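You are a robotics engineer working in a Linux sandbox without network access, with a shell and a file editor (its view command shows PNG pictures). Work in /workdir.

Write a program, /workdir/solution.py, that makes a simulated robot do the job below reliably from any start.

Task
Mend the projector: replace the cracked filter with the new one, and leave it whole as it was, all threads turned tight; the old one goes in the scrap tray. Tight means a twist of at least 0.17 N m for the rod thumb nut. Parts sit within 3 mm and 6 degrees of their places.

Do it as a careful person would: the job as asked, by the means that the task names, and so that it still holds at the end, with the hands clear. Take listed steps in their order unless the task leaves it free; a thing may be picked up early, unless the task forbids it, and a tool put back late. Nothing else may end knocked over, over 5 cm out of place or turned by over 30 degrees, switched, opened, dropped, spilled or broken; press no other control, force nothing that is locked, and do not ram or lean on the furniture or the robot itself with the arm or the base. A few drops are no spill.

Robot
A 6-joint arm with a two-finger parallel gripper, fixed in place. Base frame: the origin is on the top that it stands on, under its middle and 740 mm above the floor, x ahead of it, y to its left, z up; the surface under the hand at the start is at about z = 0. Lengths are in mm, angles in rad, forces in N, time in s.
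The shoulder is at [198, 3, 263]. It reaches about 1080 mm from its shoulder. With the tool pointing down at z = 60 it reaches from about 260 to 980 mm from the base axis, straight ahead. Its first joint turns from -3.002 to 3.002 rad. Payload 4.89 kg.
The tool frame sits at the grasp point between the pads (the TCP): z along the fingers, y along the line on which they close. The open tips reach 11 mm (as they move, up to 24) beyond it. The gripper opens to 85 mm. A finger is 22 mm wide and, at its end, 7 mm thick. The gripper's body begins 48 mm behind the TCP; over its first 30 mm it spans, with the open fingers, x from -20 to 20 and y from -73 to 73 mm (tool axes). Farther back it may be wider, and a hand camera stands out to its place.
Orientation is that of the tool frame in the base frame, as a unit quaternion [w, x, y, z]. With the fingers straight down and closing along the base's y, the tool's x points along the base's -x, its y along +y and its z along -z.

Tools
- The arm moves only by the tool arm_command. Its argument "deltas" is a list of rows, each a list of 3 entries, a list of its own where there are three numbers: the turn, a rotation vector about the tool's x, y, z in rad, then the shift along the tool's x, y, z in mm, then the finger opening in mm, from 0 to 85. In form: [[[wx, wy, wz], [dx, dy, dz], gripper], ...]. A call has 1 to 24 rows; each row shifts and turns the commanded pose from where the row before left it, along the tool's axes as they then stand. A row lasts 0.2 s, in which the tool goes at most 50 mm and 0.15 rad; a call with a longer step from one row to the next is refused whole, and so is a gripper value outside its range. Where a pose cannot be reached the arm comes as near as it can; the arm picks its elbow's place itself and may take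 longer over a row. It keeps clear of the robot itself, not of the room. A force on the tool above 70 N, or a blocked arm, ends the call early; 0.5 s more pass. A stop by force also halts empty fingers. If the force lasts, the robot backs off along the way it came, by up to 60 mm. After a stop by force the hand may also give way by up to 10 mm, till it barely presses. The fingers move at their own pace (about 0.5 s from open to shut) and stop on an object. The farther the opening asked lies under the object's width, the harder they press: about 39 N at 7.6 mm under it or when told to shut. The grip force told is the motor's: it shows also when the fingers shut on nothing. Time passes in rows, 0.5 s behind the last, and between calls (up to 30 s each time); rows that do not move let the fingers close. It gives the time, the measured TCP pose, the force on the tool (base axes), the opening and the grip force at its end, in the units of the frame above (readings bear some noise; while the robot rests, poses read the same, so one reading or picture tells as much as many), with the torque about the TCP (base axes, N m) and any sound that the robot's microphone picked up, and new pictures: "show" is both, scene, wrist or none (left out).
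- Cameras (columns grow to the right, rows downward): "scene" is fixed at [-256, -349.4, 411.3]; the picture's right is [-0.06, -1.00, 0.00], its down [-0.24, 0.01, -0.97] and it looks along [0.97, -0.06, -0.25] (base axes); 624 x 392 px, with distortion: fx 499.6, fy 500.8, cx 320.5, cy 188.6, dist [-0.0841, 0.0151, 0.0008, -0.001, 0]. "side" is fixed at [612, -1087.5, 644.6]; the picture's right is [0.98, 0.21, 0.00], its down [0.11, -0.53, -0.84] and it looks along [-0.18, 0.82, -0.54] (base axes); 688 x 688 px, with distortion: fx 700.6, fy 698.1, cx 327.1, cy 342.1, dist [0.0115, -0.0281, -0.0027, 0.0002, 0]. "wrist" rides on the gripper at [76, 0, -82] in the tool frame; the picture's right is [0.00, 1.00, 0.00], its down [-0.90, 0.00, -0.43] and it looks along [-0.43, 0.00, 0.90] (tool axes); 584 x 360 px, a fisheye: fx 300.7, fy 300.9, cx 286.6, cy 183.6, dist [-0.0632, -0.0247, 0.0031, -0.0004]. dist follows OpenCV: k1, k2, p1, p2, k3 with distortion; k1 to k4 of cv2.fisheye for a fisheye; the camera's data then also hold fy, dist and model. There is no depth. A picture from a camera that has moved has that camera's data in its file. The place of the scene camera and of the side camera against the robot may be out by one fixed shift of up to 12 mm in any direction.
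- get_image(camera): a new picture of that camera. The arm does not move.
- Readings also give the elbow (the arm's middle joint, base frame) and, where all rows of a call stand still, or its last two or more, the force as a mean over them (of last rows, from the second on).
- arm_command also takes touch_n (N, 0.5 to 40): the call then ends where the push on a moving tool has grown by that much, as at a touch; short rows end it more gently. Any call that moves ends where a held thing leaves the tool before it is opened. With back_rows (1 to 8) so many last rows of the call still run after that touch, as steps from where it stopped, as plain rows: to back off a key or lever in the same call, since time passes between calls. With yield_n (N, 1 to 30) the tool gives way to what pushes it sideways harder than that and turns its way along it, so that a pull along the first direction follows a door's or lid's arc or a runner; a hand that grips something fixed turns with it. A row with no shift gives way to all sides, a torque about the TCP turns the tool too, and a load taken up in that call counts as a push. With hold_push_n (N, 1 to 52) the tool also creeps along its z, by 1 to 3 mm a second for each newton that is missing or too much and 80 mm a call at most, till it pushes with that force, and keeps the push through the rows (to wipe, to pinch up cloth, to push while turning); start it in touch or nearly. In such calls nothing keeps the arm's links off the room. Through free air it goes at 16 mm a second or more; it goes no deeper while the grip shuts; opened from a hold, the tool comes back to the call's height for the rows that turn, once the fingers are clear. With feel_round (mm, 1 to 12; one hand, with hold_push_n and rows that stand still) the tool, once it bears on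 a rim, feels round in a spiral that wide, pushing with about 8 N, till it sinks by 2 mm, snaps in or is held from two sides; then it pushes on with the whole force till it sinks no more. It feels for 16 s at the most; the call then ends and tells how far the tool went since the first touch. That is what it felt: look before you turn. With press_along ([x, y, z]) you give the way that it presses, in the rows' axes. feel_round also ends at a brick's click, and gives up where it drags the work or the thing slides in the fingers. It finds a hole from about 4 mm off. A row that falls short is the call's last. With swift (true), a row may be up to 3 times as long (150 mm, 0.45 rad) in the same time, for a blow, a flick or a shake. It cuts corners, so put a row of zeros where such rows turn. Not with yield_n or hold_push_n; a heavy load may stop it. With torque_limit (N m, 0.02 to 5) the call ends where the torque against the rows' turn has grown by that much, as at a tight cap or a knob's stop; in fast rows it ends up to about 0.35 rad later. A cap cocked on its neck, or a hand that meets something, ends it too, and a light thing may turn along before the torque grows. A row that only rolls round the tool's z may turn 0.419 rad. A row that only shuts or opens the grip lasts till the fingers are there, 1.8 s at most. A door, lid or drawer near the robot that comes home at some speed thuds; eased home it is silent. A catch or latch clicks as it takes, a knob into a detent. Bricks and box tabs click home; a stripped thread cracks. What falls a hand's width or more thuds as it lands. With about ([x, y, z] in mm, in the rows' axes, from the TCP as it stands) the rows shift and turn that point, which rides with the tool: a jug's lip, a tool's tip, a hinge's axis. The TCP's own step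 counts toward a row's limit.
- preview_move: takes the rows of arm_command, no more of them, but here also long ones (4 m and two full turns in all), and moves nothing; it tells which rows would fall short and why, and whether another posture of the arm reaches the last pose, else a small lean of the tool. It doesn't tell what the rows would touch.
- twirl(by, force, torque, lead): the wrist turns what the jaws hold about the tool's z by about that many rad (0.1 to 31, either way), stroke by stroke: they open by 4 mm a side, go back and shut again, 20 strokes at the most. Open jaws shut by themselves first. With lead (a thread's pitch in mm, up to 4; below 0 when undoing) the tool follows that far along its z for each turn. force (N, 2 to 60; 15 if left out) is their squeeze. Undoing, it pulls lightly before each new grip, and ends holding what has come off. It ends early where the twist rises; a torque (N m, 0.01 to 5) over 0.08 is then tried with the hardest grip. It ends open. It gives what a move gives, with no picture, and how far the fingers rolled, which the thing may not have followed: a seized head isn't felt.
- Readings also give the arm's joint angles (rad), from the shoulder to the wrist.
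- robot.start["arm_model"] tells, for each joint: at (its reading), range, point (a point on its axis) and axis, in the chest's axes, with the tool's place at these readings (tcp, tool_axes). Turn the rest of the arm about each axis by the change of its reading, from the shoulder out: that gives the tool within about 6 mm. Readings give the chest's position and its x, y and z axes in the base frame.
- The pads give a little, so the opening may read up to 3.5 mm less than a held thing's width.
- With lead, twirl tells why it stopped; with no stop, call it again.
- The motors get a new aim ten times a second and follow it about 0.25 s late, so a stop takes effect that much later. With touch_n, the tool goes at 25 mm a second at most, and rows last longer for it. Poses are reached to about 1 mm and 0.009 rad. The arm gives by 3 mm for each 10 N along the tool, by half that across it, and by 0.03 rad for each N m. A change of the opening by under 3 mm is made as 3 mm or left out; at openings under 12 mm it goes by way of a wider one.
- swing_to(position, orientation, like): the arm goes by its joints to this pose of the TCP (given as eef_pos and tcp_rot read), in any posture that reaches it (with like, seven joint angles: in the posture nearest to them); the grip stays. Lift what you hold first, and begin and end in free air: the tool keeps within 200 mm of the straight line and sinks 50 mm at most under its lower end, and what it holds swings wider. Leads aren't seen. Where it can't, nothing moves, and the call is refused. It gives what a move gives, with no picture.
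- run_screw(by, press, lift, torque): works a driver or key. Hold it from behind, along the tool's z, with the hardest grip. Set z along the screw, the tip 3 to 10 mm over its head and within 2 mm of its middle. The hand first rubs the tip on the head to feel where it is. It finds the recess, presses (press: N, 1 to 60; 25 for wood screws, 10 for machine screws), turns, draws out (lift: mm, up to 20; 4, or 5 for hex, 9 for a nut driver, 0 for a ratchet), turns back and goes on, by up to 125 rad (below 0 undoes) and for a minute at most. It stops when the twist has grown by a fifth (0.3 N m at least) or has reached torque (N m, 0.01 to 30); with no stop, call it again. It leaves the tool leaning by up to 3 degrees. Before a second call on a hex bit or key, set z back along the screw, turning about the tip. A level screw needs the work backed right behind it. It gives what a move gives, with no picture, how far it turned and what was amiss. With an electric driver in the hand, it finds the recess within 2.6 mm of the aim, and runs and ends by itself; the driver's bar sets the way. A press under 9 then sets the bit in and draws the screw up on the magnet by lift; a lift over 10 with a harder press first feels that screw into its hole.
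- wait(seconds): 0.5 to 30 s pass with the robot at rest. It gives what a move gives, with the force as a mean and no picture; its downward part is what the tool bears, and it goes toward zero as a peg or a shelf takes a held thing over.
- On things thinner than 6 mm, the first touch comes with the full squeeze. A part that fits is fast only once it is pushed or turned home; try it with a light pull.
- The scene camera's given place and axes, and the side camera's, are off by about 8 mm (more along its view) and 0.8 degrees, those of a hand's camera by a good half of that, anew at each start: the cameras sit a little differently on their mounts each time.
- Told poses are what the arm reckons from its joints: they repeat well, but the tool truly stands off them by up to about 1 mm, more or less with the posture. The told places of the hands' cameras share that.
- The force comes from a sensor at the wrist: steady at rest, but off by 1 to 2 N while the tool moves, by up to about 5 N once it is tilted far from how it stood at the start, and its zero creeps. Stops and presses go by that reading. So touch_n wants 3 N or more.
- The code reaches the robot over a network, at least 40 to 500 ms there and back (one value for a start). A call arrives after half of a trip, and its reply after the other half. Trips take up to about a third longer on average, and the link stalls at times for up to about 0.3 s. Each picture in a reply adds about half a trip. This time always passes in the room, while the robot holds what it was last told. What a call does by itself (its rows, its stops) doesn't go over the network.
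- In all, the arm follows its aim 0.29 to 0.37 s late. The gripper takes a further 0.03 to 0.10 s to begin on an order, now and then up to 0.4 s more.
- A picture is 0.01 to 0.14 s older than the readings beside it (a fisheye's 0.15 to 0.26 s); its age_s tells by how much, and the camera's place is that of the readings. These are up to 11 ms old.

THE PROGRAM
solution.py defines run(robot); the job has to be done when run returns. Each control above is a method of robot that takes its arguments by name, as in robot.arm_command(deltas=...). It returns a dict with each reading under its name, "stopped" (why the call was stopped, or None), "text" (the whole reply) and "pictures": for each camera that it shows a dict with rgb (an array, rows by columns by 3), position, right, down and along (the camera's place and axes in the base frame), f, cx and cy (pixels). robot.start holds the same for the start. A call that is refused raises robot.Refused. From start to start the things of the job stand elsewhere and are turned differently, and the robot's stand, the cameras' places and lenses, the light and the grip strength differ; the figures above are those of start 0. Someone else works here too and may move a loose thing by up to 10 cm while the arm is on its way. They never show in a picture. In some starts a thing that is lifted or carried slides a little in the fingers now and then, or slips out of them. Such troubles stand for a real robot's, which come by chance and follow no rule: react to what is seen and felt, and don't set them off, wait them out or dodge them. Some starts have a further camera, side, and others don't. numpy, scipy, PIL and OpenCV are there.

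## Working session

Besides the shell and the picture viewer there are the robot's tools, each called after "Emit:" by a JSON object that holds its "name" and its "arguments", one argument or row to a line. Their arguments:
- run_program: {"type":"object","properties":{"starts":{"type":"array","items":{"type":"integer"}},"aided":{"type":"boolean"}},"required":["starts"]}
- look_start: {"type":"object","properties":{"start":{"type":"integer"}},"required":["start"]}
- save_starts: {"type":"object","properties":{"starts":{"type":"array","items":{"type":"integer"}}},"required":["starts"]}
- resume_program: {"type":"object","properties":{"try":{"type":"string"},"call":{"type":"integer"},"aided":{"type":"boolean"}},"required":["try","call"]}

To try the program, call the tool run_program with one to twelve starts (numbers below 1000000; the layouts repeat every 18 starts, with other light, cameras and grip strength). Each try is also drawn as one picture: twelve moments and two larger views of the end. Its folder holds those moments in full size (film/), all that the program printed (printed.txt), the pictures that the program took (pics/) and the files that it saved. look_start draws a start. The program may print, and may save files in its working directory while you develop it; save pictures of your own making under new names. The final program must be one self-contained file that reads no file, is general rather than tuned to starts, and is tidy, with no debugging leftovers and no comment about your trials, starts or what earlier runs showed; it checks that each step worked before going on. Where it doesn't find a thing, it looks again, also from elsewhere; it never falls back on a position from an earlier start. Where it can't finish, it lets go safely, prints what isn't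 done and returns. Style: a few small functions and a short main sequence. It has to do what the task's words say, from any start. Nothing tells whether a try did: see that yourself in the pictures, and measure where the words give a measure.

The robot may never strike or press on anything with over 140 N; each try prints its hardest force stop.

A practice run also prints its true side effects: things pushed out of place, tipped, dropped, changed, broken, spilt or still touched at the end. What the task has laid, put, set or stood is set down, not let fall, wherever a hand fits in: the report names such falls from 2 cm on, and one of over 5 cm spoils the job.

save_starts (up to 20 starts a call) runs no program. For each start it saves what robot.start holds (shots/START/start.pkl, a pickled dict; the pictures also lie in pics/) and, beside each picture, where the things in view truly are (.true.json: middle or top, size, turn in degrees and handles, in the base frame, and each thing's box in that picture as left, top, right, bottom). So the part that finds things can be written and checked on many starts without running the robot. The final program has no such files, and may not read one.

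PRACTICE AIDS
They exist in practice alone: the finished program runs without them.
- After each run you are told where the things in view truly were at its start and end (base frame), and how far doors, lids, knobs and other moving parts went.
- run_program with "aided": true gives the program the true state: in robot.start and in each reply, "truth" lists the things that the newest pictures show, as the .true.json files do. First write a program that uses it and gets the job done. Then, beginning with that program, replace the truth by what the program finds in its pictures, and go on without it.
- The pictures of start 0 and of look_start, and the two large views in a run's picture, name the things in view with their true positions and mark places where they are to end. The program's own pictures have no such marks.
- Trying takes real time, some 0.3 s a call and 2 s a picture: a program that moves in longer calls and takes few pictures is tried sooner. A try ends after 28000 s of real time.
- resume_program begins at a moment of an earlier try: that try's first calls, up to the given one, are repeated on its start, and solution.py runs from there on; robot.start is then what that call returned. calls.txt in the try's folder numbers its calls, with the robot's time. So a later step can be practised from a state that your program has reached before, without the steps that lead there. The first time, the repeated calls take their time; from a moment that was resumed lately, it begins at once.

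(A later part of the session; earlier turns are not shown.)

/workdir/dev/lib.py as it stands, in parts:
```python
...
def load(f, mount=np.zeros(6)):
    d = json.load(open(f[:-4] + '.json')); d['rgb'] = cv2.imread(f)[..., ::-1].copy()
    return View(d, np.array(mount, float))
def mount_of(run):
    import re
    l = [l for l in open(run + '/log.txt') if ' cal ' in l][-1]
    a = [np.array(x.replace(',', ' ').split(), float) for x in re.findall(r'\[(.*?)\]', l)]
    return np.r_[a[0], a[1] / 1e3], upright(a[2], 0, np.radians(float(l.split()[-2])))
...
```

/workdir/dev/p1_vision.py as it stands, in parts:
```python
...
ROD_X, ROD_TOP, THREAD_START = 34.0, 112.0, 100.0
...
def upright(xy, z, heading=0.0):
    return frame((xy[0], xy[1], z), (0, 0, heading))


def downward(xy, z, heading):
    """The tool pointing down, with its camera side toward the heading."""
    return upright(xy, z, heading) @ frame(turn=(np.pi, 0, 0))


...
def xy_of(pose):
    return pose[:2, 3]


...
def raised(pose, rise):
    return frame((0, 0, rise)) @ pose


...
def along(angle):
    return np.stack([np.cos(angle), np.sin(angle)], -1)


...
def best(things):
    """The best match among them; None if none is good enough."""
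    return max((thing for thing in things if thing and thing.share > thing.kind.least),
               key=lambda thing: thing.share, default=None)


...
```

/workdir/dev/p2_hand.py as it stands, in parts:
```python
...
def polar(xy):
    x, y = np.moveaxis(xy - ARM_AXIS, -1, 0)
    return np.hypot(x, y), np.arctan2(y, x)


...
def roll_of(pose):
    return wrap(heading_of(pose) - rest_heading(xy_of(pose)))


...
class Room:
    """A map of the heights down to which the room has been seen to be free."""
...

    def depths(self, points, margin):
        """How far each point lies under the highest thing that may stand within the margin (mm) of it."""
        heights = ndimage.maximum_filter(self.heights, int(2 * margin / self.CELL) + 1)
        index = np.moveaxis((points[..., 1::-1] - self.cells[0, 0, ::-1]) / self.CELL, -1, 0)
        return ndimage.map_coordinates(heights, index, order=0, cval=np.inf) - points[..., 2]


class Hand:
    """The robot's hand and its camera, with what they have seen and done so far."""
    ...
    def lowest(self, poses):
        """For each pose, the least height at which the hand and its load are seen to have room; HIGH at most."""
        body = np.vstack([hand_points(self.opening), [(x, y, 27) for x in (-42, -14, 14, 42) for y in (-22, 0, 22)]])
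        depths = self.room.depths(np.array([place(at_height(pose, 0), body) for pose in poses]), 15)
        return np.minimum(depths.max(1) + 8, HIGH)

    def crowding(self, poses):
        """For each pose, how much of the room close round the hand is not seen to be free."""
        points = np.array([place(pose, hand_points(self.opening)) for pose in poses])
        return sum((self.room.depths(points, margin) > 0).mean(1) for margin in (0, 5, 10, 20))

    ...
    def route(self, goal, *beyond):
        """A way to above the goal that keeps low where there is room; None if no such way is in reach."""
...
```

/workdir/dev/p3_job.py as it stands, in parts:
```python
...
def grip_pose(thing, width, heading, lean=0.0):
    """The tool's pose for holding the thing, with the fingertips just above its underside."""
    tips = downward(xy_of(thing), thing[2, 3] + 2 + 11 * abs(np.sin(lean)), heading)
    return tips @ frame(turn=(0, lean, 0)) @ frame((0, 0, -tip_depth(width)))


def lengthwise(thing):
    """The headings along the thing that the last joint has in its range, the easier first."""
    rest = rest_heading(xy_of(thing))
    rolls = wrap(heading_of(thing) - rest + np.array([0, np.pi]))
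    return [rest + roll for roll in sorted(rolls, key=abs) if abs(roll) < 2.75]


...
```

```bash
cd /workdir; cat dev/p3_job.py; cat dev/p4_dev.py; cat dev/build.sh; cat dev/lib.py; cat dev/t10.py
```

```text
# ---------------------------------------------------------------- finding things

def views_from(hand, places, z):
    """Pictures from above these (place, turn), taken one by one from as near as there is reach and known room."""
    for xy, turn in places:
        radius, bearing = polar(xy)
        for part in (0, .3, .6, 1):
            xy = ARM_AXIS + (radius + part * (520 - radius)) * along(bearing)
            goal = downward(xy, z, bearing + np.pi + turn)
            lowest = hand.lowest([goal])[0]
            if (lowest < HIGH or not hand.room.views) and hand.travel(at_height(goal, max(z, lowest))):
                yield hand.look()
                break


def views_of(hand, thing):
    return views_from(hand, [(xy_of(thing), turn) for turn in (0, -1.2, 1.2)], NEAR + 25)


def search(hand, centres):
    """Pictures from high up: first round these places, then all over the bench."""
    steps = (-70, -110), (-70, 110), (-240, 0), (120, -110), (120, 110), (-140, -280), (-140, 280)
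    places = [place(upright(xy, 0, polar(xy)[1]), (*step, 0))[:2] for xy in centres for step in steps]
    places += [ARM_AXIS + radius * along(bearing) for radius in (400, 650) for bearing in np.arange(-1.5, 1.6, .5)]
    return views_from(hand, [(xy, 0) for xy in places], HIGH + 40)


def find_projector(hand):
    """Search for the projector, first round the red tray as the fixed cameras show it."""
    fixed = [View(picture) for name, picture in hand.robot.start["pictures"].items() if name != "wrist"]
    for view in search(hand, [xy for view in fixed for xy in patches(view, TRAY, 0, (400, -100), 850)][:1]):
        for rough in spot(view, [PROJECTOR], 0, view.origin, 480, RAISED):
            if abs(rough.pose[2, 3]) < 30 and (projector := survey(hand, rough.pose)):
                return projector
    raise Setback("the projector is not to be seen")


def survey(hand, rough):
    """Look at the projector from several sides, which gives its exact pose and calibrates the camera."""
    square = heading_of(rough) + np.round((rest_heading(xy_of(rough)) - heading_of(rough)) / (np.pi / 2)) * np.pi / 2
    sightings = []
    for turn, back, side, z in ((0, 20, 0, 230), (-1, 15, 60, 160), (-1, 15, -60, 160), (0, 15, 60, 160),
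                                (0, 15, -60, 160), (1, 15, 60, 160), (1, 15, -60, 160), (1, 20, 0, 150)):
        goal = downward(xy_of(rough), z, square + turn * np.pi / 2) @ frame((-back, side, 0))
        if hand.reaches(goal):
            hand.move(goal)
            view = hand.look()
            sightings += [(view, thing.pose) for thing in spot(view, [PROJECTOR], 0, xy_of(rough), 50, RAISED)]
    if len(sightings) < 5:
        return None
    hand.mount, pose, share = calibrate(sightings)
    log("cal", len(sightings), hand.mount[:3], hand.mount[3:] * 1e3, xy_of(pose), np.degrees(heading_of(pose)), share)
    hand.room = Room(View(view.lens, hand.mount) for view in hand.room.views)
    return best([Thing(share, PROJECTOR, pose)])


def on_bench(view, kinds, centre):
    """Things of these kinds that lie on the bench or in the tray; those printed on the leaflet don't count."""
    ring = np.c_[(abs(kinds[0].outline[:, 0]).max() + 16) * along(np.arange(24) * np.pi / 12), np.zeros(24)]
    return (thing for thing in spot(view, kinds, 0, centre, 450)
            if np.isfinite(view.floor_behind(place(thing.pose, ring))).mean() > .3)


def locate(hand, name, pick_out, near):
    """Find a loose thing in the pictures so far, else in new ones, and look from close by till two views agree."""
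    checked = []
    for view in chain(hand.room.views[:-30:-1], search(hand, [near])):
        for thing in pick_out(view, near):
            if any(apart(thing.pose, pose) < 20 for pose in checked):
                continue
            checked.append(thing.pose)
            for closer in views_of(hand, thing.pose):
                again = next(pick_out(closer, xy_of(thing.pose)), None)
                log("found", name, again and (again.pose[:3, 3], np.degrees(heading_of(again.pose)), again.share, KN(again)), "rough", xy_of(thing.pose))
                if again and apart(again.pose, thing.pose) < thing.kind.diameter / 6:
                    return again
                thing = again or thing
    raise Setback(f"the {name} is not to be seen")


def locate_filter(hand, projector, cracked):
    def filters(view, near):
        return (thing for thing in on_bench(view, [FILTER], near) if is_cracked(view, thing.pose) == cracked)

    return (on_rods(hand, FITTED_FILTER, raised(projector, FILTER_SEAT))
            or locate(hand, "cracked filter" if cracked else "new filter", filters, xy_of(projector)))


def on_rods(hand, kind, seat):
    """The part that is on the rods, on this seat or over it; None if it shows from no side."""
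    for view in views_of(hand, seat):
        things = [fit(view, kind, at_height(seat, z), THREADED) for z in np.arange(seat[2, 3], ROD_TOP + 1, 6)]
        log("on rods", KN(things[0]), [(t.share, (t.pose - seat)[:3, 3]) for t in [max(things, key=lambda t: t.share)]])
        things = [thing for thing in things if seat[2, 3] - 7 < thing.pose[2, 3] < ROD_TOP + 4]
        if thing := best(thing for thing in things if apart(thing.pose, seat) < 3):
            return thing
    return None


def is_seated(thing, seat):
    return thing is not None and abs(thing.pose[2, 3] - seat[2, 3]) < 2


def free_spots(hand):
    """Some places close by and in easy reach, with bare bench all round them; the best first."""
    xy = hand.room.cells
    room = np.min([ndimage.distance_transform_edt(hand.room.heights < 5) * Room.CELL]
                  + [np.linalg.norm(xy - xy_of(other), axis=-1) for other in hand.placed], 0)
    radius, bearing = polar(xy)
    score = (np.minimum(room, 90) - .15 * np.linalg.norm(xy - xy_of(hand.aim), axis=-1)
             - .5 * np.maximum(abs(radius - 570) - 150, 0) - 300 * np.maximum(abs(bearing) - 1.4, 0))
    spots = []
    for _ in range(6):
        spots.append(xy.reshape(-1, 2)[np.where(room > 25, score, -np.inf).argmax()])
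        room[np.linalg.norm(xy - spots[-1], axis=-1) < 60] = 0
    return spots


# ---------------------------------------------------------------- handling

def grip_pose(thing, width, heading, lean=0.0):
    """The tool's pose for holding the thing, with the fingertips just above its underside."""
    tips = downward(xy_of(thing), thing[2, 3] + 2 + 11 * abs(np.sin(lean)), heading)
    return tips @ frame(turn=(0, lean, 0)) @ frame((0, 0, -tip_depth(width)))


def lengthwise(thing):
    """The headings along the thing that the last joint has in its range, the easier first."""
    rest = rest_heading(xy_of(thing))
    rolls = wrap(heading_of(thing) - rest + np.array([0, np.pi]))
    return [rest + roll for roll in sorted(rolls, key=abs) if abs(roll) < 2.75]


def round_about(xy, widest=1.9):
    """Headings for taking a round thing, the easier for the last joint first."""
    return rest_heading(xy) + widest * np.array([0, 1, -1, 2, -2, 3, -3]) / 3


def holds_on(thing):
    """The ways of gripping the thing; a toppled nut is taken with the hand leaning, so that it can be turned up."""
    if thing.kind.colour == BLUE:
        return [grip_pose(thing.pose, FILTER_WIDTH, heading) for heading in lengthwise(thing.pose)]
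    on_side = heading_of(thing.pose) + np.array([0, .25, -.25, np.pi])
    return [grip_pose(thing.pose, NUT_WIDTH, heading, 0 if thing.kind is NUT else -.44)
            for heading in (on_side if thing.kind is NUT_ON_SIDE else round_about(xy_of(thing.pose)))]


def approach(hand, goals):
    """Go to just above one of these poses: an early one that is in reach, has room and has not been tried."""
    tries = [sum(apart(goal, old) < 25 and abs(roll_of(goal) - roll_of(old)) < .3 for old in hand.tried)
             for goal in goals]
    costs = hand.crowding(goals) + .002 * np.arange(len(goals)) + .15 * np.array(tries)
    log("costs", costs[:14], costs.argmin(), costs.min())
    for goal in (goals[i] for i in np.argsort(costs)):
        hand.tried.append(goal)
        if hand.travel(raised(goal, 42), goal):
            return goal
    raise Setback("the place is out of reach")


def hover(hand, thing, goals):
    """Approach one of these poses at the thing and look again; gives the thing as now seen, and the pose with it."""
    goal = approach(hand, goals)
    view, kinds = hand.look(), LOOSE_NUTS if thing.kind.colour == BRASS else [thing.kind]
    for rise in (0, TRAY_FLOOR):
        seen = best(fit(view, kind, raised(thing.pose, rise)) for kind in kinds)
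        log("hover", rise, seen and (xy_of(seen.pose) - xy_of(thing.pose), seen.share, KN(seen)))
        if seen and apart(seen.pose, thing.pose) < 8:
            return seen, seen.pose @ np.linalg.inv(thing.pose) @ goal
    raise Setback("the thing is not where it was seen")


def over_rods(hand, goal):
    if not hand.travel(at_height(goal, NEAR), goal):
        raise Setback("the projector is out of reach")


def straddle(hand, goal):
    """Lower the open fingers round a thing."""
    hand.settle(at_height(goal, hand.aim[2, 3]))
    left = hand.feel(goal, 7.0)
    log("straddle", left, hand.pose()[:3, 3] - goal[:3, 3])
    if left > 5:
        raise Setback("the fingers met something")


def let_go(hand, width):
    hand.grip(width + 14)
    hand.move(raised(hand.aim, 42))


def lift(hand, width, rise):
    """Shut the fingers on the thing between them and draw it up."""
    hand.grip(width - 9)
    log("grip", hand.state["grip_width"], hand.state["finger_force"], hand.state["wrist_force"])
    if hand.holds(width):
        hand.load = width
        if hand.feel(raised(hand.aim, rise), 15.0) < 3:
            return
    let_go(hand, width)
    raise Setback("the part could not be lifted")


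def pick(hand, thing, width):
    """Pick the thing up; gives it with its pose in the tool's frame."""
    hand.grip(width + 14)
    seen, goal = hover(hand, thing, holds_on(thing))
    if seen.kind is not thing.kind:
        seen, goal = hover(hand, seen, holds_on(seen))
    straddle(hand, goal)
    held = seen._replace(pose=np.linalg.inv(hand.pose()) @ seen.pose)
    lift(hand, width, 42)
    return held


def set_down(hand, goal):
    """Lower the held thing till it stands, and let go of it."""
    height = hand.feel(raised(goal, -6)) - 6
    log("set down", height, hand.state["eef_pos"])
    hand.placed.append(goal)
    if not -4.5 < height < 9:
        raise Setback("the part does not stand where it should")
    let_go(hand, hand.load)


def park(hand, lean=0.0):
    """Set the held thing down on a free part of the bench."""
    set_down(hand, approach(hand, [grip_pose(upright(xy, 0), hand.load, heading, lean)
                                   for xy in free_spots(hand) for heading in round_about(xy, .6 if lean else 1.5)]))


def slide_on(hand, kind, held, seat):
    """Lower the held part over the rods onto its seat, feeling for them if it meets their tips, and let go."""
    grip = frame(held.pose[:3, 3] * [1, 0, 1], (np.pi, 0, 0))
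    over_rods(hand, seat @ np.linalg.inv(grip))
    seen = fit(hand.look(), kind, hand.pose() @ grip, PINCHED)
    log("in hand", (np.linalg.inv(hand.pose()) @ seen.pose)[:3, 3], np.degrees(wrap(heading_of(seen.pose) - heading_of(hand.pose()))), seen.share, "was", held.pose[:3, 3])
    goal = seat @ (np.linalg.inv(seen.pose) @ hand.pose() if seen.share > .5 else np.linalg.inv(grip))
    hand.settle(raised(goal, ROD_TOP - seat[2, 3] + 7))
    for radius in (4, 8, None):
        height = hand.feel(raised(goal, -6)) - 6
        log("slide on", height, xy_of(hand.pose()) - xy_of(goal), hand.state["wrist_force"])
        if height < 5:
            return let_go(hand, hand.load)
        if radius:
            hand.feel_round(radius)
            goal[:2, 3] = xy_of(hand.aim)
    hand.feel(at_height(hand.aim, NEAR), 15.0)
    raise Setback("the part does not go onto the rods")


def turn_nut(hand, seat, nut, sense, torque):
    """Take hold of the nut on its rod and turn it; tells why the turning stopped."""
    goal = grip_pose(at_height(seat, max(seat[2, 3], nut.pose[2, 3])), NUT_WIDTH, rest_heading(xy_of(seat)))
    hand.grip(NUT_WIDTH + 14)
    over_rods(hand, goal)
    straddle(hand, goal)
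    return hand.twirl(sense, torque)


# ---------------------------------------------------------------- the steps of the job
# Each step first looks: it tells that it is done only if it sees so, and otherwise does what is missing.

def take_off_nut(hand, projector, x):
    seat = projector @ frame((x, 0, NUT_SEAT))
    nut = on_rods(hand, NUT, seat)
    if nut is None:
        return True
    if "come off" not in turn_nut(hand, seat, nut, -1, .8):
        let_go(hand, NUT_WIDTH)
        raise Setback("the nut does not come off")
    lift(hand, NUT_WIDTH, 18)
    park(hand)
    return False


def scrap_filter(hand, projector):
    tray = locate(hand, "scrap tray", lambda view, near: on_bench(view, [TRAY], near), xy_of(projector))
    old = locate_filter(hand, projector, cracked=True)
    inside = (abs(place(np.linalg.inv(tray.pose) @ old.pose, FILTER.outline[:, :3])) < [62, 47, 30]).all()
    if inside and (any(apart(old.pose, pose) < 15 for pose in hand.placed) or len(hand.tried) > 6):
        return True
    pick(hand, old, FILTER_WIDTH)
    floor = raised(tray.pose, TRAY_FLOOR)
    set_down(hand, hover(hand, tray, [grip_pose(floor, FILTER_WIDTH, heading) for heading in lengthwise(floor)])[1])
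    return False


def fit_filter(hand, projector):
    seat = upright(xy_of(projector), FILTER_SEAT, lengthwise(projector)[0])
    new = locate_filter(hand, projector, cracked=False)
    if is_seated(new, seat):
        return True
    slide_on(hand, FILTER, pick(hand, new, FILTER_WIDTH), seat)
    return False


def fit_nut(hand, projector, x):
    seat = projector @ frame((x, 0, NUT_SEAT))
    nut = on_rods(hand, NUT, seat)
    if nut is None:
        loose = locate(hand, "nut", lambda view, near: on_bench(view, LOOSE_NUTS, near), xy_of(seat))
        held = pick(hand, loose, NUT_WIDTH)
        if held.kind is NUT:
            slide_on(hand, NUT, held, upright(xy_of(seat), THREAD_START, rest_heading(xy_of(seat))))
        else:
            park(hand, lean=.95)
        return False
    if nut.pose[2, 3] < THREAD_START + 4:
        why = turn_nut(hand, seat, nut, 1, TIGHT)
        let_go(hand, NUT_WIDTH)
        if "torque asked for" in why and is_seated(on_rods(hand, NUT, seat), seat):
            return True
    take_off_nut(hand, projector, x)
    return False


def withdraw(hand):
    return hand.travel(at_height(hand.aim, max(hand.aim[2, 3], 230)))


def until_done(hand, step, *arguments):
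    """Repeat the step, each time with an empty hand, till it tells that it is done; None if it never does."""
    hand.tried.clear()
    for _ in range(12):
        try:
            if hand.load:
                park(hand)
            log("==", step.__name__, arguments[1:])
            if result := step(hand, *arguments):
                return result
        except (Setback, hand.robot.Refused) as setback:
            print(f"{step.__name__.replace('_', ' ')}: {setback}")
            log("SETBACK", setback)
    return None


def run(robot):
    hand = Hand(robot)
    steps = [("taking off the first nut", take_off_nut, -ROD_X),
             ("taking off the second nut", take_off_nut, ROD_X),
             ("putting the cracked filter in the tray", scrap_filter),
             ("fitting the new filter", fit_filter),
             ("screwing on the first nut", fit_nut, -ROD_X),
             ("screwing on the second nut", fit_nut, ROD_X)]
    projector = until_done(hand, find_projector)
    while projector and steps and until_done(hand, steps[0][1], projector.pose, *steps[0][2:]):
        steps.pop(0)
    until_done(hand, withdraw)
    print("Not done: " + "; ".join(step[0] for step in steps) if steps else "The projector is mended.")


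# ---- development only
import json as _json
np.set_printoptions(suppress=True, linewidth=200, precision=2)
_LOG = open("log.txt", "w", buffering=1)
_CALLS = open("trace.txt", "w", buffering=1)
_N = [0, 0.0]


def _fmt(x):
    if isinstance(x, (float, np.floating)):
        return round(float(x), 2)
    if isinstance(x, (list, tuple)):
        return [_fmt(v) for v in x]
    return x


def log(*a):
    print(f"#{_N[0]} {_N[1]:.0f}s", *[_fmt(x) for x in a], file=_LOG)


def KN(thing):
    return [k for k, v in globals().items() if v is thing.kind][0]


class _Spy:
    def __init__(self, robot):
        self._r, self.start, self.Refused = robot, robot.start, robot.Refused

    def __getattr__(self, name):
        def call(**kw):
            r = getattr(self._r, name)(**kw)
            _N[0] += 1
            if name == "preview_move":
                print(_N[0], name, r["text"][:200], file=_CALLS)
                if "every" not in r["text"]:
                    log("PREVIEW", r["text"][:110])
                return r
            _N[1] = r.get("clock", _N[1])
            args = {k: (len(v), v[-1][2]) if k == "deltas" else v for k, v in kw.items()}
            skip = ("text", "pictures", "elbow", "chest position", "chest axes", "joint angles", "joints allow a turn about the tool's z of", "truth")
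            print(_N[0], name, args, {k: v for k, v in r.items() if k not in skip}, file=_CALLS)
            if r.get("truth"):
                print("   truth", [(t["name"], t.get("centre"), t["yaw"], t.get("tilt")) for t in r["truth"] if "filter" in t["name"] or "nut" in t["name"] or "tray" in t["name"]], file=_CALLS)
            if r.get("stopped") and "as much as was asked" not in r["stopped"] and name != "twirl":
                log("STOP", r["stopped"], r.get("eef_pos"))
            if any("sound" in k or "heard" in k for k in r):
                log("SOUND", {k: v for k, v in r.items() if "sound" in k or "heard" in k})
            return r
        return call


_run = run


def run(robot):
    _run(_Spy(robot))
cd /workdir; cat dev/p1_vision.py dev/p2_hand.py dev/p3_job.py dev/p4_dev.py $@ > solution.py; python3 -m py_compile solution.py; date
import json, glob, cv2, numpy as np
exec(''.join(open(f'/workdir/dev/{p}.py').read() for p in ('p1_vision','p2_hand','p3_job')))
def log(*a): pass
def KN(thing): return [k for k, v in globals().items() if v is thing.kind][0]
np.set_printoptions(suppress=True, linewidth=200, precision=2)
def load(f, mount=np.zeros(6)):
    d = json.load(open(f[:-4] + '.json')); d['rgb'] = cv2.imread(f)[..., ::-1].copy()
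    return View(d, np.array(mount, float))
def mount_of(run):
    import re
    l = [l for l in open(run + '/log.txt') if ' cal ' in l][-1]
    a = [np.array(x.replace(',', ' ').split(), float) for x in re.findall(r'\[(.*?)\]', l)]
    return np.r_[a[0], a[1] / 1e3], upright(a[2], 0, np.radians(float(l.split()[-2])))
def draw(view, kind, pose, half=45, k=4):
    o, px, ac, st, fall = edge_profiles(view, kind.outline, pose, 0)
    c = px.mean(0).astype(int); im = cv2.copyMakeBorder(view.lens['rgb'][..., ::-1], half, half, half, half, 0)
    im = cv2.resize(im[c[1]:c[1] + 2 * half, c[0]:c[0] + 2 * half], None, fx=k, fy=k, interpolation=cv2.INTER_CUBIC)
    for p in px: cv2.circle(im, tuple(((p - c + half + .5) * k).astype(int).tolist()), 1, (255, 0, 255), -1)
    return im
exec(open('/workdir/dev/lib.py').read())
import sys,time
tiles=[]
for run in sys.argv[1:]:
    m,proj=mount_of(run)
    fs=sorted(glob.glob(run+'/pics/*wrist.png'))[1:11]
    t0=time.time(); room=Room(load(f,m) for f in fs); dt=time.time()-t0
    h=np.minimum(room.heights,255).astype(np.uint8)
    im=cv2.applyColorMap((255*np.sqrt(h/255)).astype(np.uint8),cv2.COLORMAP_TURBO)
    c=((xy_of(proj)-room.cells[0,0])/5).astype(int)
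    im=cv2.resize(im[max(c[1]-100,0):max(c[1]-100,0)+200,c[0]-100:c[0]+100][::-1],None,fx=3,fy=3,interpolation=cv2.INTER_NEAREST)
    cv2.putText(im,run[5:],(5,20),0,.7,(255,255,255),2); tiles.append(im)
    class R: start={'tcp_rot':[0,0,1,0],'eef_pos':[*xy_of(proj),150]}
    hand=Hand(R); hand.room=room; hand.opening=15.5; hand.load=24.5
    t0=time.time(); sp=free_spots(hand); goals=[grip_pose(upright(xy,0),24.5,h) for xy in sp for h in round_about(xy,1.5)]; cr=hand.crowding(goals)
    print(run,'%.2f %.2f'%(dt,time.time()-t0),np.array(sp).tolist(),cr.reshape(6,7).min(1))
    for xy in sp:
        q=((xy-room.cells[0,0])/5-[c[0]-100,max(c[1]-100,0)])*3; cv2.circle(im,(int(q[0]),600-int(q[1])),5,(255,255,255),-1)
    hand.aim=downward(xy_of(proj),150,rest_heading(xy_of(proj))); hand.reaches=lambda *a:True
    print('   ',[round(p[2,3]) for p in hand.route(raised(goals[(cr+.002*np.arange(42)).argmin()],42))], [hand.lowest([downward(xy_of(proj),0,polar(xy_of(proj))[1]+np.pi+t)])[0].round() for t in (0,-1.2,1.2)])
cv2.imwrite('/tmp/m.png',np.vstack([np.hstack(tiles[i:i+3]) for i in range(0,len(tiles),3)]))
```

View /workdir/start0/pics/000_scene.png

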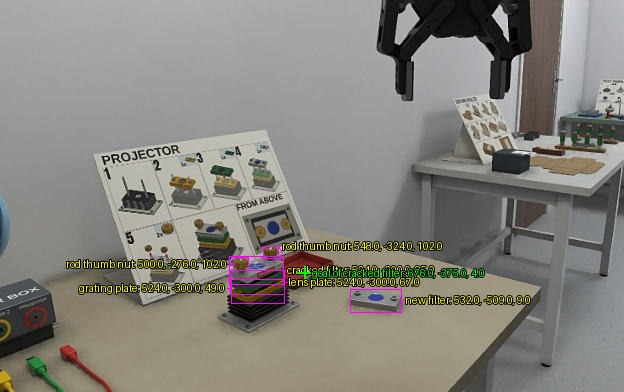

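```bash
cd /workdir; ls runs/011_start10 runs/011_start10/film | head -50; cat dev/lay.py; ls shots | head -50; nproc; free -g
```

```text
runs/011_start10:
calls.txt
film
film.png
log.txt
pics
printed.txt
solution.py
trace.txt

runs/011_start10/film:
00_0s.png
01_19s.png
02_37s.png
03_48s.png
04_250s.png
05_298s.png
06_445s.png
07_562s.png
08_663s.png
09_737s.png
10_864s.png
11_1002s.png
import pickle,json
import numpy as np, cv2
tiles=[]
for i in range(18):
    s=pickle.load(open(f'shots/{i}/start.pkl','rb'))
    seen={}
    for c in s['pictures']:
        for th in json.load(open(f'shots/{i}/pics/000_{c}.true.json'))['things']:
            seen[(th['name'],tuple(th.get('centre',th.get('top'))))]=th
    im=np.full((350,330,3),255,np.uint8)
    P=lambda p:(int((p[0]+150)/4),int((600-p[1])/4))
    cv2.circle(im,P((60,0)),15,(0,0,0),1); cv2.circle(im,P((0,-140)),7,(0,0,0),-1)
    for r in (340,880): cv2.circle(im,P((60,0)),r//4,(200,200,200),1)
    for (n,c),th in seen.items():
        col={'new filter':(255,0,0),'cracked filter':(0,160,0),'scrap tray':(0,0,255),'projector leaflet':(120,120,120)}.get(n,(0,200,200))
        a=np.radians(th['yaw']); u=np.array([np.cos(a),np.sin(a)]); v=np.array([-u[1],u[0]])
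        q=[P(np.array(c[:2])+sx*u*th['size'][0]/2+sy*v*th['size'][1]/2) for sx,sy in((1,1),(1,-1),(-1,-1),(-1,1))]
        cv2.polylines(im,[np.array(q)],True,col,1)
    cv2.putText(im,str(i),(5,20),0,.7,(0,0,0),2); cv2.rectangle(im,(0,0),(329,349),(0,0,0),1)
    tiles.append(im)
cv2.imwrite('/tmp/m.png',np.vstack([np.hstack(tiles[r:r+6]) for r in (0,6,12)]))
0
1
10
11
12
13
14
15
16
17
2
3
4
5
6
7
8
9
2
               total        used        free      shared  buff/cache   available
Mem:               3           0           3           0           0           3
Swap:              0           0           0
```

```bash
cd /workdir; export OMP_NUM_THREADS=1; python3 - <<'E'
import re
s=open('dev/p2_hand.py').read()
s=s.replace('''    def depths(self, points, margin):''','''    def open_above(self, projector):
        """Take the room over the projector as free from the tips of its rods up, in a funnel."""
        distance = np.linalg.norm(self.cells - xy_of(projector), axis=-1)
        funnel = np.interp(distance, [120, 190], [ROD_TOP + 3, ROD_TOP + 100], right=np.inf)
        self.heights = np.minimum(self.heights, funnel)

    def depths(self, points, margin):''')
open('dev/p2_hand.py','w').write(s)
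s=open('dev/p3_job.py').read()
s=s.replace('''for view in hand.room.views)
    return best([Thing''','''for view in hand.room.views)
    hand.room.open_above(pose)
    return best([Thing''')
open('dev/p3_job.py','w').write(s)
E
cat > dev/t11.py <<'E'
exec(open('/workdir/dev/lib.py').read())
import sys,time
tiles=[]
def truth(i):
    seen={}
    for f in glob.glob(f'shots/{i%18}/pics/*.true.json'):
        for th in json.load(open(f))['things']: seen[th['name']]=th
    return seen
for run in sys.argv[1:]:
    m,proj=mount_of(run); T=truth(int(run.split('start')[1]))
    fs=sorted(glob.glob(run+'/pics/*wrist.png'))[1:14]
    room=Room(load(f,m) for f in fs); room.open_above(proj)
    h=np.minimum(room.heights,255).astype(np.uint8)
    im=cv2.applyColorMap((255*np.sqrt(h/255)).astype(np.uint8),cv2.COLORMAP_TURBO)
    c=((xy_of(proj)-room.cells[0,0])/5).astype(int)
    im=cv2.resize(im[max(c[1]-100,0):max(c[1]-100,0)+200,c[0]-100:c[0]+100][::-1],None,fx=3,fy=3,interpolation=cv2.INTER_NEAREST)
    cv2.putText(im,run[5:],(5,20),0,.7,(255,255,255),2); tiles.append(im)
    P=lambda xy:(lambda q:(int(q[0]),600-int(q[1])))(((np.array(xy[:2])-room.cells[0,0])/5-[c[0]-100,max(c[1]-100,0)])*3)
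    class R: start={'tcp_rot':[0,0,1,0],'eef_pos':[*xy_of(proj),150]}
    hand=Hand(R); hand.room=room; hand.opening=35; hand.load=44;hand.reaches=lambda *a:True
    print(run,[hand.lowest([downward(xy_of(proj),0,polar(xy_of(proj))[1]+np.pi+t)])[0].round() for t in (0,-1.2,1.2)])
    for n,th in T.items():
        cc=th.get('centre',th.get('top')); a=np.radians(th['yaw']); u=along(a); v=along(a+np.pi/2)
        cv2.polylines(im,[np.array([P(np.array(cc[:2])+sx*u*th['size'][0]/2+sy*v*th['size'][1]/2) for sx,sy in((1,1),(1,-1),(-1,-1),(-1,1))])],True,(255,255,255),1)
        if n in('scrap tray','new filter'):
            pose=upright(cc,0,a)
            for hd in lengthwise(pose):
                g=grip_pose(pose,44,hd); hand.aim=downward(xy_of(proj),130,lengthwise(proj)[0])
                print('   ',n,round(roll_of(g),2),hand.crowding([g]).round(2),[round(p[2,3]) for p in hand.route(raised(g,42))])
cv2.imwrite('/tmp/m.png',np.vstack([np.hstack(tiles[i:i+3]) for i in range(0,len(tiles),3)]))
E
python3 dev/t11.py runs/011_*
```

```text
runs/011_start10 [np.float64(150.0), np.float64(150.0), np.float64(150.0)]
    new filter -1.36 [0.79] [150, 150, 150, 150, 150, 158, 158, 340, 340, 340, 340, 340, 340, 150]
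    new filter 1.79 [0.75] [150, 150, 150, 150, 150, 150, 150, 150, 150, 150, 150, 100, 90, 90, 90]
    scrap tray -0.56 [1.02] [150, 150, 150, 150, 150, 150, 150, 70, 70]
    scrap tray 2.58 [0.76] [150, 150, 150, 150, 150, 150, 150, 150, 150, 150, 150, 150, 150, 150, 150, 150, 70, 70, 70]
runs/011_start12 [np.float64(150.0), np.float64(150.0), np.float64(150.0)]
    new filter 0.72 [0.89] [150, 150, 150, 150, 150, 150, 150, 150, 150]
    new filter -2.42 [0.9] [150, 150, 150, 150, 150, 150, 150, 150, 150, 150, 150, 150, 150, 150, 150, 340, 340, 150]
    scrap tray -0.31 [0.76] [150, 150, 150, 150, 150, 150, 150, 66, 66, 70, 70, 70]
runs/011_start17 [np.float64(150.0), np.float64(150.0), np.float64(150.0)]
    new filter 0.48 [0.76] [150, 150, 150, 150, 150, 150, 90, 66, 100, 100, 100, 100, 100, 100, 100]
    new filter -2.67 [0.89] [150, 150, 150, 150, 150, 150, 150, 150, 100, 75, 66, 66, 100, 100, 100, 100, 100, 100, 340, 340, 150]
    scrap tray -0.16 [1.13] [150, 150, 150, 150, 150, 126, 126]
runs/011_start5 [np.float64(150.0), np.float64(150.0), np.float64(150.0)]
    new filter -1.27 [0.73] [150, 150, 150, 150, 150, 150, 150, 150, 150, 150, 150, 150, 150, 150]
    new filter 1.87 [0.71] [150, 150, 150, 150, 150, 150, 150, 150, 150, 150, 150, 150, 150, 150]
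    scrap tray 1.4 [0.76] [150, 150, 150, 150, 150, 150, 150, 150, 110, 100, 66, 66, 66]
    scrap tray -1.75 [0.76] [150, 150, 150, 150, 150, 150, 150, 150, 150, 150, 100, 75, 66, 66, 66]
runs/011_start6 [np.float64(150.0), np.float64(150.0), np.float64(150.0)]
    new filter 0.07 [1.49] [150, 150, 150, 152, 152, 150]
    scrap tray -0.05 [0.78] [150, 150, 150, 150, 150, 150, 100, 70, 70]
runs/011_start9 [np.float64(150.0), np.float64(150.0), np.float64(150.0)]
    new filter 0.86 [0.81] [150, 150, 150, 150, 150, 126, 100, 100, 100]
    new filter -2.29 [0.81] [150, 150, 150, 150, 150, 150, 150, 150, 150, 150, 150, 150, 150, 150, 100, 100, 100, 100, 100, 100]
    scrap tray -0.25 [0.78] [150, 150, 150, 150, 150, 150, 100, 66, 66]
```

View /tmp/m.png

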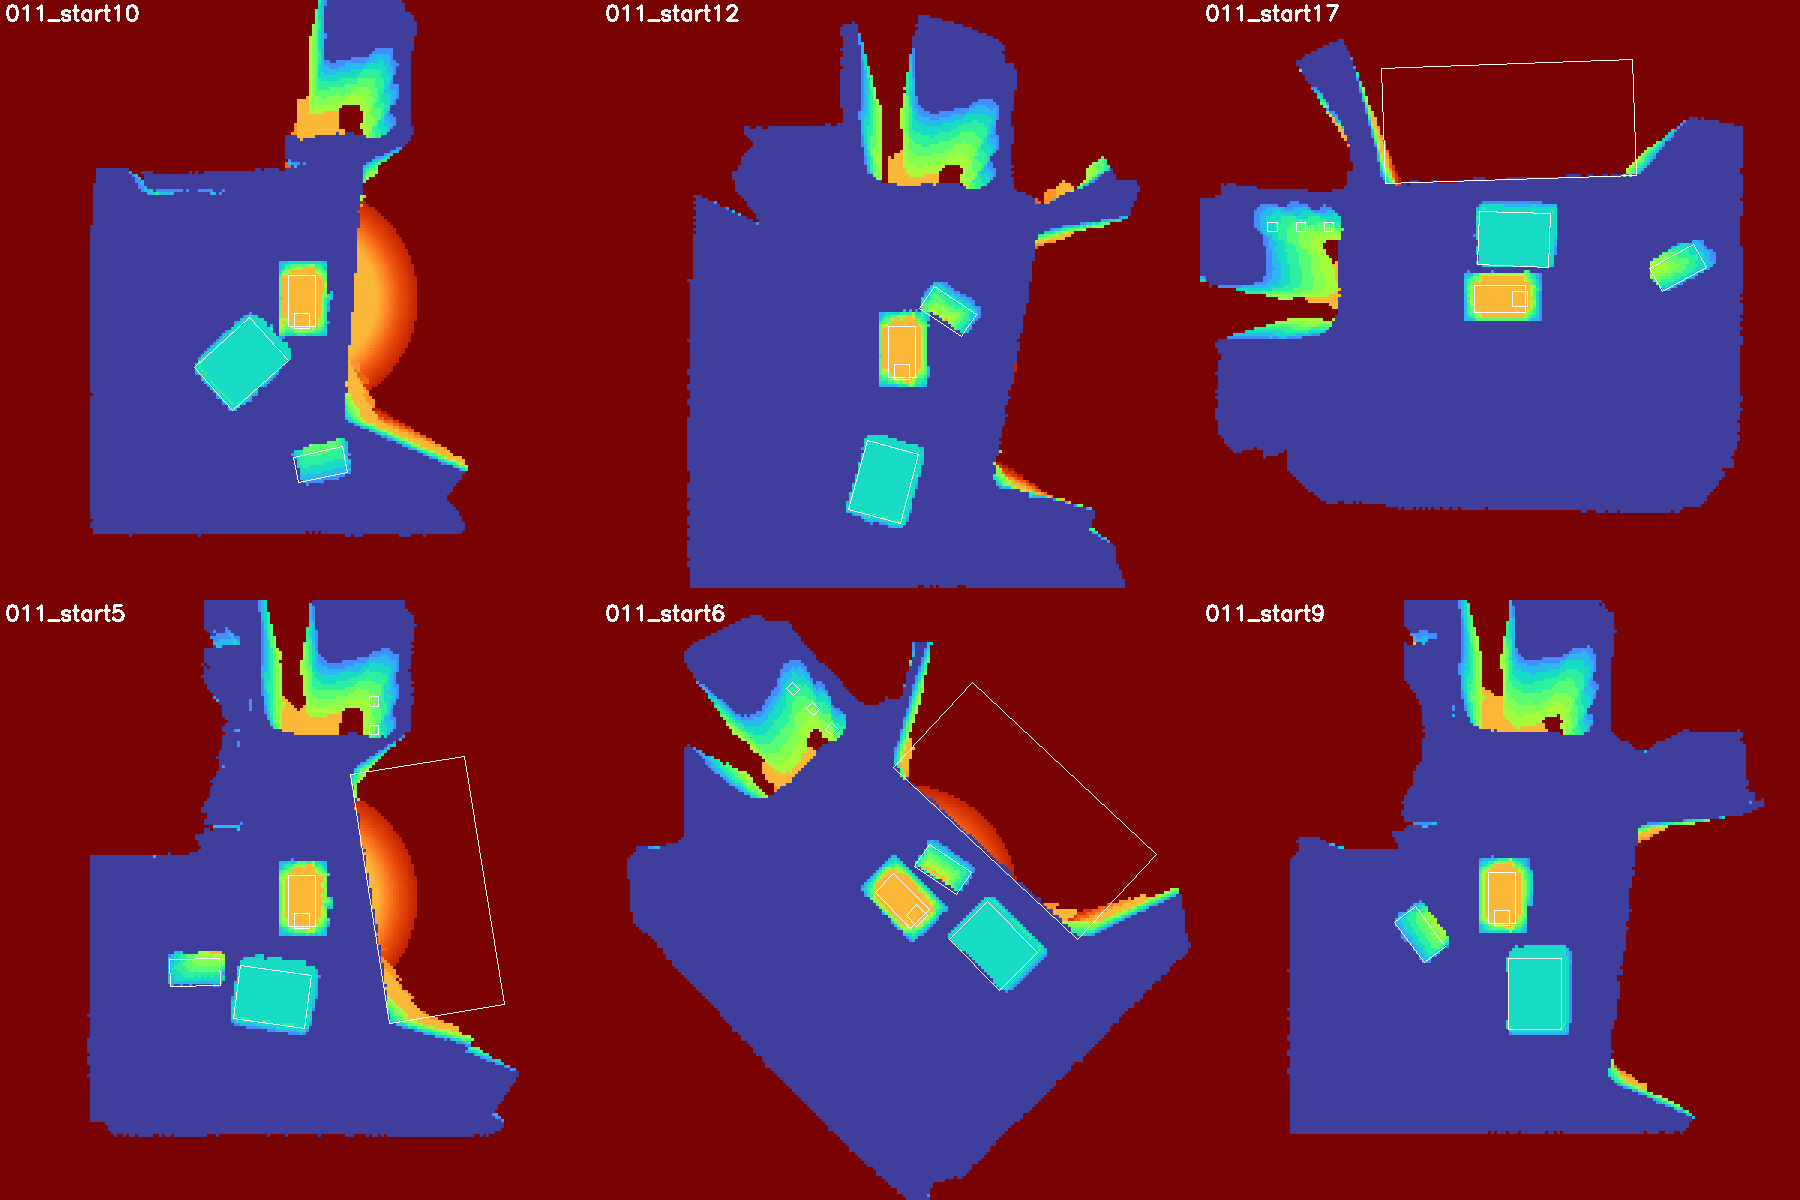

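```bash
cd /workdir; sh dev/build.sh
```

```text
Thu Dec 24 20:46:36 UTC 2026
```

Emit:
{"name": "run_program", "arguments": {
  "starts": [6,9,12,17,10,5]
}}

```text
start 6: the program ran to its end; ended at 1232 s after 454 calls; force stops 0; side effects: none; picture: runs/012_start6/film.png
truly, at the start (base frame, mm): grating plate middle [524.0, -300.0, 49.0], turned -45.0 degrees; lens plate middle [524.0, -300.0, 67.0], turned -45.0 degrees; new filter middle [592.0, -248.0, 9.0], turned 146.0 degrees; rod thumb nut middle [500.0, -276.0, 102.0], turned -45.0 degrees; rod thumb nut middle [548.0, -324.0, 102.0], turned -45.0 degrees; cracked filter middle [524.0, -300.0, 85.0], turned -45.0 degrees; scrap tray top [676.0, -375.0, 4.0], turned -45.0 degrees; red plug middle [407.0, -14.0, 8.0], turned -45.0 degrees; green plug middle [375.0, 20.0, 8.0], turned -45.0 degrees; yellow plug middle [342.0, 53.0, 8.0], turned -45.0 degrees; projector leaflet middle [728.0, -150.0, 133.0], turned -43.0 degrees
truly, at the end (base frame, mm): grating plate middle [524.0, -300.0, 49.0], turned -45.0 degrees; lens plate middle [524.0, -300.0, 67.0], turned -45.0 degrees; new filter middle [592.0, -248.0, 9.0], turned 146.0 degrees; rod thumb nut middle [449.0, -155.0, 8.0], turned 31.0 degrees; rod thumb nut middle [454.0, -419.0, 8.0], turned -85.0 degrees; cracked filter middle [300.0, -356.0, 9.0], turned -73.0 degrees; scrap tray top [676.0, -375.0, 4.0], turned -45.0 degrees; red plug middle [407.0, -14.0, 8.0], turned -45.0 degrees; scrap tray middle [676.0, -375.0, 11.0], turned -45.0 degrees; green plug middle [375.0, 20.0, 8.0], turned -45.0 degrees
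take off nut: the nut does not come off
scrap filter: the thing is not where it was seen
scrap filter: the thing is not where it was seen
scrap filter: the thing is not where it was seen
scrap filter: the thing is not where it was seen
scrap filter: the thing is not where it was seen
scrap filter: the thing is not where it was seen
scrap filter: the thing is not where it was seen
scrap filter: the thing is not where it was seen
scrap filter: the thing is not where it was seen
scrap filter: the part slipped out of the fingers
scrap filter: the part slipped out of the fingers
scrap filter: the arm was stopped on its way
Not done: putting the cracked filter in the tray; fitting the new filter; screwing on the first nut; screwing on the second nut

start 9: the program ran to its end; ended at 1294 s after 347 calls; force stops 0; side effects: none; picture: runs/012_start9/film.png
truly, at the start (base frame, mm): grating plate middle [258.0, -285.0, 49.0], turned -90.0 degrees; lens plate middle [258.0, -285.0, 67.0], turned -90.0 degrees; new filter middle [122.0, -346.0, 9.0], turned -53.0 degrees; rod thumb nut middle [258.0, -251.0, 101.0], turned -90.0 degrees; rod thumb nut middle [258.0, -319.0, 101.0], turned -90.0 degrees; cracked filter middle [258.0, -285.0, 85.0], turned -90.0 degrees; scrap tray top [313.0, -445.0, 4.0], turned -90.0 degrees
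truly, at the end (base frame, mm): grating plate middle [258.0, -285.0, 49.0], turned -90.0 degrees; lens plate middle [258.0, -285.0, 67.0], turned -90.0 degrees; new filter middle [258.0, -285.0, 85.0], turned -90.0 degrees; rod thumb nut middle [258.0, -319.0, 101.0], turned 168.0 degrees; rod thumb nut middle [258.0, -251.0, 101.0], turned -132.0 degrees; cracked filter middle [313.0, -445.0, 13.0], turned -90.0 degrees; scrap tray top [313.0, -445.0, 4.0], turned -90.0 degrees; scrap tray middle [313.0, -445.0, 11.0], turned -90.0 degrees; projector leaflet middle [557.0, -391.0, 133.0], turned -97.0 degrees; red plug middle [378.0, 0.0, 8.0], turned -90.0 degrees; green plug middle [379.0, 47.0, 8.0], turned -90.0 degrees; yellow plug middle [379.0, 94.0, 8.0], turned -90.0 degrees
scrap filter: the thing is not where it was seen
scrap filter: the thing is not where it was seen
scrap filter: the thing is not where it was seen
The projector is mended.

start 12: the program ran to its end; ended at 208 s after 134 calls; force stops 0; side effects: none; picture: runs/012_start12/film.png
truly, at the start (base frame, mm): grating plate middle [258.0, -585.0, 49.0], turned -90.0 degrees; lens plate middle [258.0, -585.0, 67.0], turned -90.0 degrees; new filter middle [335.0, -517.0, 9.0], turned 146.0 degrees; rod thumb nut middle [258.0, -551.0, 101.0], turned -90.0 degrees; rod thumb nut middle [258.0, -619.0, 101.0], turned -90.0 degrees; cracked filter middle [258.0, -585.0, 85.0], turned -90.0 degrees; scrap tray top [228.0, -802.0, 4.0], turned -105.0 degrees
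truly, at the end (base frame, mm): grating plate middle [258.0, -585.0, 49.0], turned -90.0 degrees; lens plate middle [258.0, -585.0, 67.0], turned -90.0 degrees; new filter middle [335.0, -517.0, 9.0], turned 146.0 degrees; rod thumb nut middle [258.0, -551.0, 101.0], turned -90.0 degrees; rod thumb nut middle [258.0, -619.0, 101.0], turned -90.0 degrees; cracked filter middle [258.0, -585.0, 85.0], turned -90.0 degrees; scrap tray top [228.0, -802.0, 4.0], turned -105.0 degrees; scrap tray middle [228.0, -802.0, 11.0], turned -105.0 degrees; projector leaflet middle [544.0, -616.0, 133.0], turned -101.0 degrees
find projector: the projector is not to be seen
find projector: the projector is not to be seen
find projector: the projector is not to be seen
find projector: the projector is not to be seen
find projector: the projector is not to be seen
find projector: the projector is not to be seen
find projector: the projector is not to be seen
find projector: the projector is not to be seen
find projector: the projector is not to be seen
find projector: the projector is not to be seen
find projector: the projector is not to be seen
find projector: the projector is not to be seen
Not done: taking off the first nut; taking off the second nut; putting the cracked filter in the tray; fitting the new filter; screwing on the first nut; screwing on the second nut

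start 17: the program ran to its end; ended at 1149 s after 277 calls; force stops 0; side effects: none; picture: runs/012_start17/film.png
truly, at the start (base frame, mm): grating plate middle [635.0, 108.0, 49.0], turned 0.0 degrees; lens plate middle [635.0, 108.0, 67.0], turned 0.0 degrees; new filter middle [932.0, 160.0, 9.0], turned -151.0 degrees; rod thumb nut middle [601.0, 108.0, 102.0], turned 0.0 degrees; rod thumb nut middle [669.0, 108.0, 102.0], turned 0.0 degrees; cracked filter middle [635.0, 108.0, 85.0], turned 0.0 degrees; scrap tray top [658.0, 208.0, 4.0], turned 178.0 degrees; red plug middle [350.0, 228.0, 8.0], turned 0.0 degrees; green plug middle [303.0, 229.0, 8.0], turned 0.0 degrees; yellow plug middle [256.0, 229.0, 8.0], turned 0.0 degrees; projector leaflet middle [650.0, 404.0, 133.0], turned 2.0 degrees
truly, at the end (base frame, mm): grating plate middle [635.0, 108.0, 49.0], turned 0.0 degrees; lens plate middle [635.0, 108.0, 67.0], turned 0.0 degrees; new filter middle [635.0, 108.0, 85.0], turned 180.0 degrees; rod thumb nut middle [601.0, 108.0, 101.0], turned -102.0 degrees; rod thumb nut middle [669.0, 108.0, 101.0], turned 16.0 degrees; cracked filter middle [659.0, 207.0, 13.0], turned -2.0 degrees; scrap tray top [658.0, 208.0, 4.0], turned 178.0 degrees; scrap tray middle [658.0, 208.0, 11.0], turned 178.0 degrees; projector leaflet middle [650.0, 404.0, 133.0], turned 2.0 degrees; red plug middle [350.0, 228.0, 8.0], turned 0.0 degrees; green plug middle [303.0, 229.0, 8.0], turned 0.0 degrees; yellow plug middle [256.0, 229.0, 8.0], turned 0.0 degrees
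fit nut: the thing is not where it was seen
The projector is mended.

start 10: the program ran to its end; ended at 1309 s after 605 calls; force stops 0; side effects: none; picture: runs/012_start10/film.png
truly, at the start (base frame, mm): grating plate middle [158.0, -385.0, 49.0], turned -90.0 degrees; lens plate middle [158.0, -385.0, 67.0], turned -90.0 degrees; new filter middle [189.0, -658.0, 9.0], turned 12.0 degrees; rod thumb nut middle [158.0, -351.0, 101.0], turned -90.0 degrees; rod thumb nut middle [158.0, -419.0, 101.0], turned -90.0 degrees; cracked filter middle [158.0, -385.0, 85.0], turned -90.0 degrees; scrap tray top [57.0, -490.0, 4.0], turned 42.0 degrees; scrap tray middle [57.0, -490.0, 11.0], turned 42.0 degrees
truly, at the end (base frame, mm): grating plate middle [158.0, -385.0, 49.0], turned -90.0 degrees; lens plate middle [158.0, -385.0, 67.0], turned -90.0 degrees; new filter middle [189.0, -658.0, 9.0], turned 12.0 degrees; rod thumb nut middle [155.0, -601.0, 8.0], turned -128.0 degrees; rod thumb nut middle [160.0, -560.0, 8.0], turned -177.0 degrees; cracked filter middle [73.0, -568.0, 19.0], turned -139.0 degrees; scrap tray top [57.0, -489.0, 4.0], turned 42.0 degrees; scrap tray middle [57.0, -489.0, 11.0], turned 42.0 degrees
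scrap filter: the thing is not where it was seen
scrap filter: the part slipped out of the fingers
scrap filter: the cracked filter is not to be seen
scrap filter: the cracked filter is not to be seen
scrap filter: the cracked filter is not to be seen
scrap filter: the cracked filter is not to be seen
scrap filter: the cracked filter is not to be seen
scrap filter: the cracked filter is not to be seen
scrap filter: the cracked filter is not to be seen
scrap filter: the cracked filter is not to be seen
scrap filter: the cracked filter is not to be seen
scrap filter: the cracked filter is not to be seen
Not done: putting the cracked filter in the tray; fitting the new filter; screwing on the first nut; screwing on the second nut

start 5: the program ran to its end; ended at 2668 s after 987 calls; force stops 0; side effects: none; picture: runs/012_start5/film.png
truly, at the start (base frame, mm): grating plate middle [258.0, -285.0, 49.0], turned -90.0 degrees; lens plate middle [258.0, -285.0, 67.0], turned -90.0 degrees; new filter middle [80.0, -404.0, 9.0], turned -179.0 degrees; rod thumb nut middle [258.0, -251.0, 101.0], turned -90.0 degrees; rod thumb nut middle [258.0, -319.0, 101.0], turned -90.0 degrees; cracked filter middle [258.0, -285.0, 85.0], turned -90.0 degrees; scrap tray top [209.0, -445.0, 4.0], turned -8.0 degrees; projector leaflet middle [467.0, -266.0, 133.0], turned -81.0 degrees; red plug middle [378.0, 0.0, 8.0], turned -90.0 degrees; green plug middle [379.0, 47.0, 8.0], turned -90.0 degrees
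truly, at the end (base frame, mm): grating plate middle [258.0, -285.0, 49.0], turned -90.0 degrees; lens plate middle [258.0, -285.0, 67.0], turned -90.0 degrees; new filter middle [258.0, -285.0, 85.0], turned -90.0 degrees; rod thumb nut middle [232.0, -458.0, 24.0], turned 62.0 degrees; rod thumb nut middle [258.0, -319.0, 101.0], turned -6.0 degrees; cracked filter middle [211.0, -445.0, 13.0], turned -8.0 degrees; scrap tray top [209.0, -445.0, 4.0], turned -8.0 degrees; projector leaflet middle [467.0, -266.0, 133.0], turned -81.0 degrees; scrap tray middle [209.0, -445.0, 11.0], turned -8.0 degrees
take off nut: the nut does not come off
take off nut: the nut does not come off
fit nut: the part slipped out of the fingers
fit nut: the nut is not to be seen
fit nut: the nut is not to be seen
fit nut: the nut is not to be seen
fit nut: the nut is not to be seen
fit nut: the nut is not to be seen
fit nut: the nut is not to be seen
fit nut: the nut is not to be seen
fit nut: the nut is not to be seen
fit nut: the nut is not to be seen
fit nut: the nut is not to be seen
fit nut: the nut is not to be seen
Not done: screwing on the second nut
```

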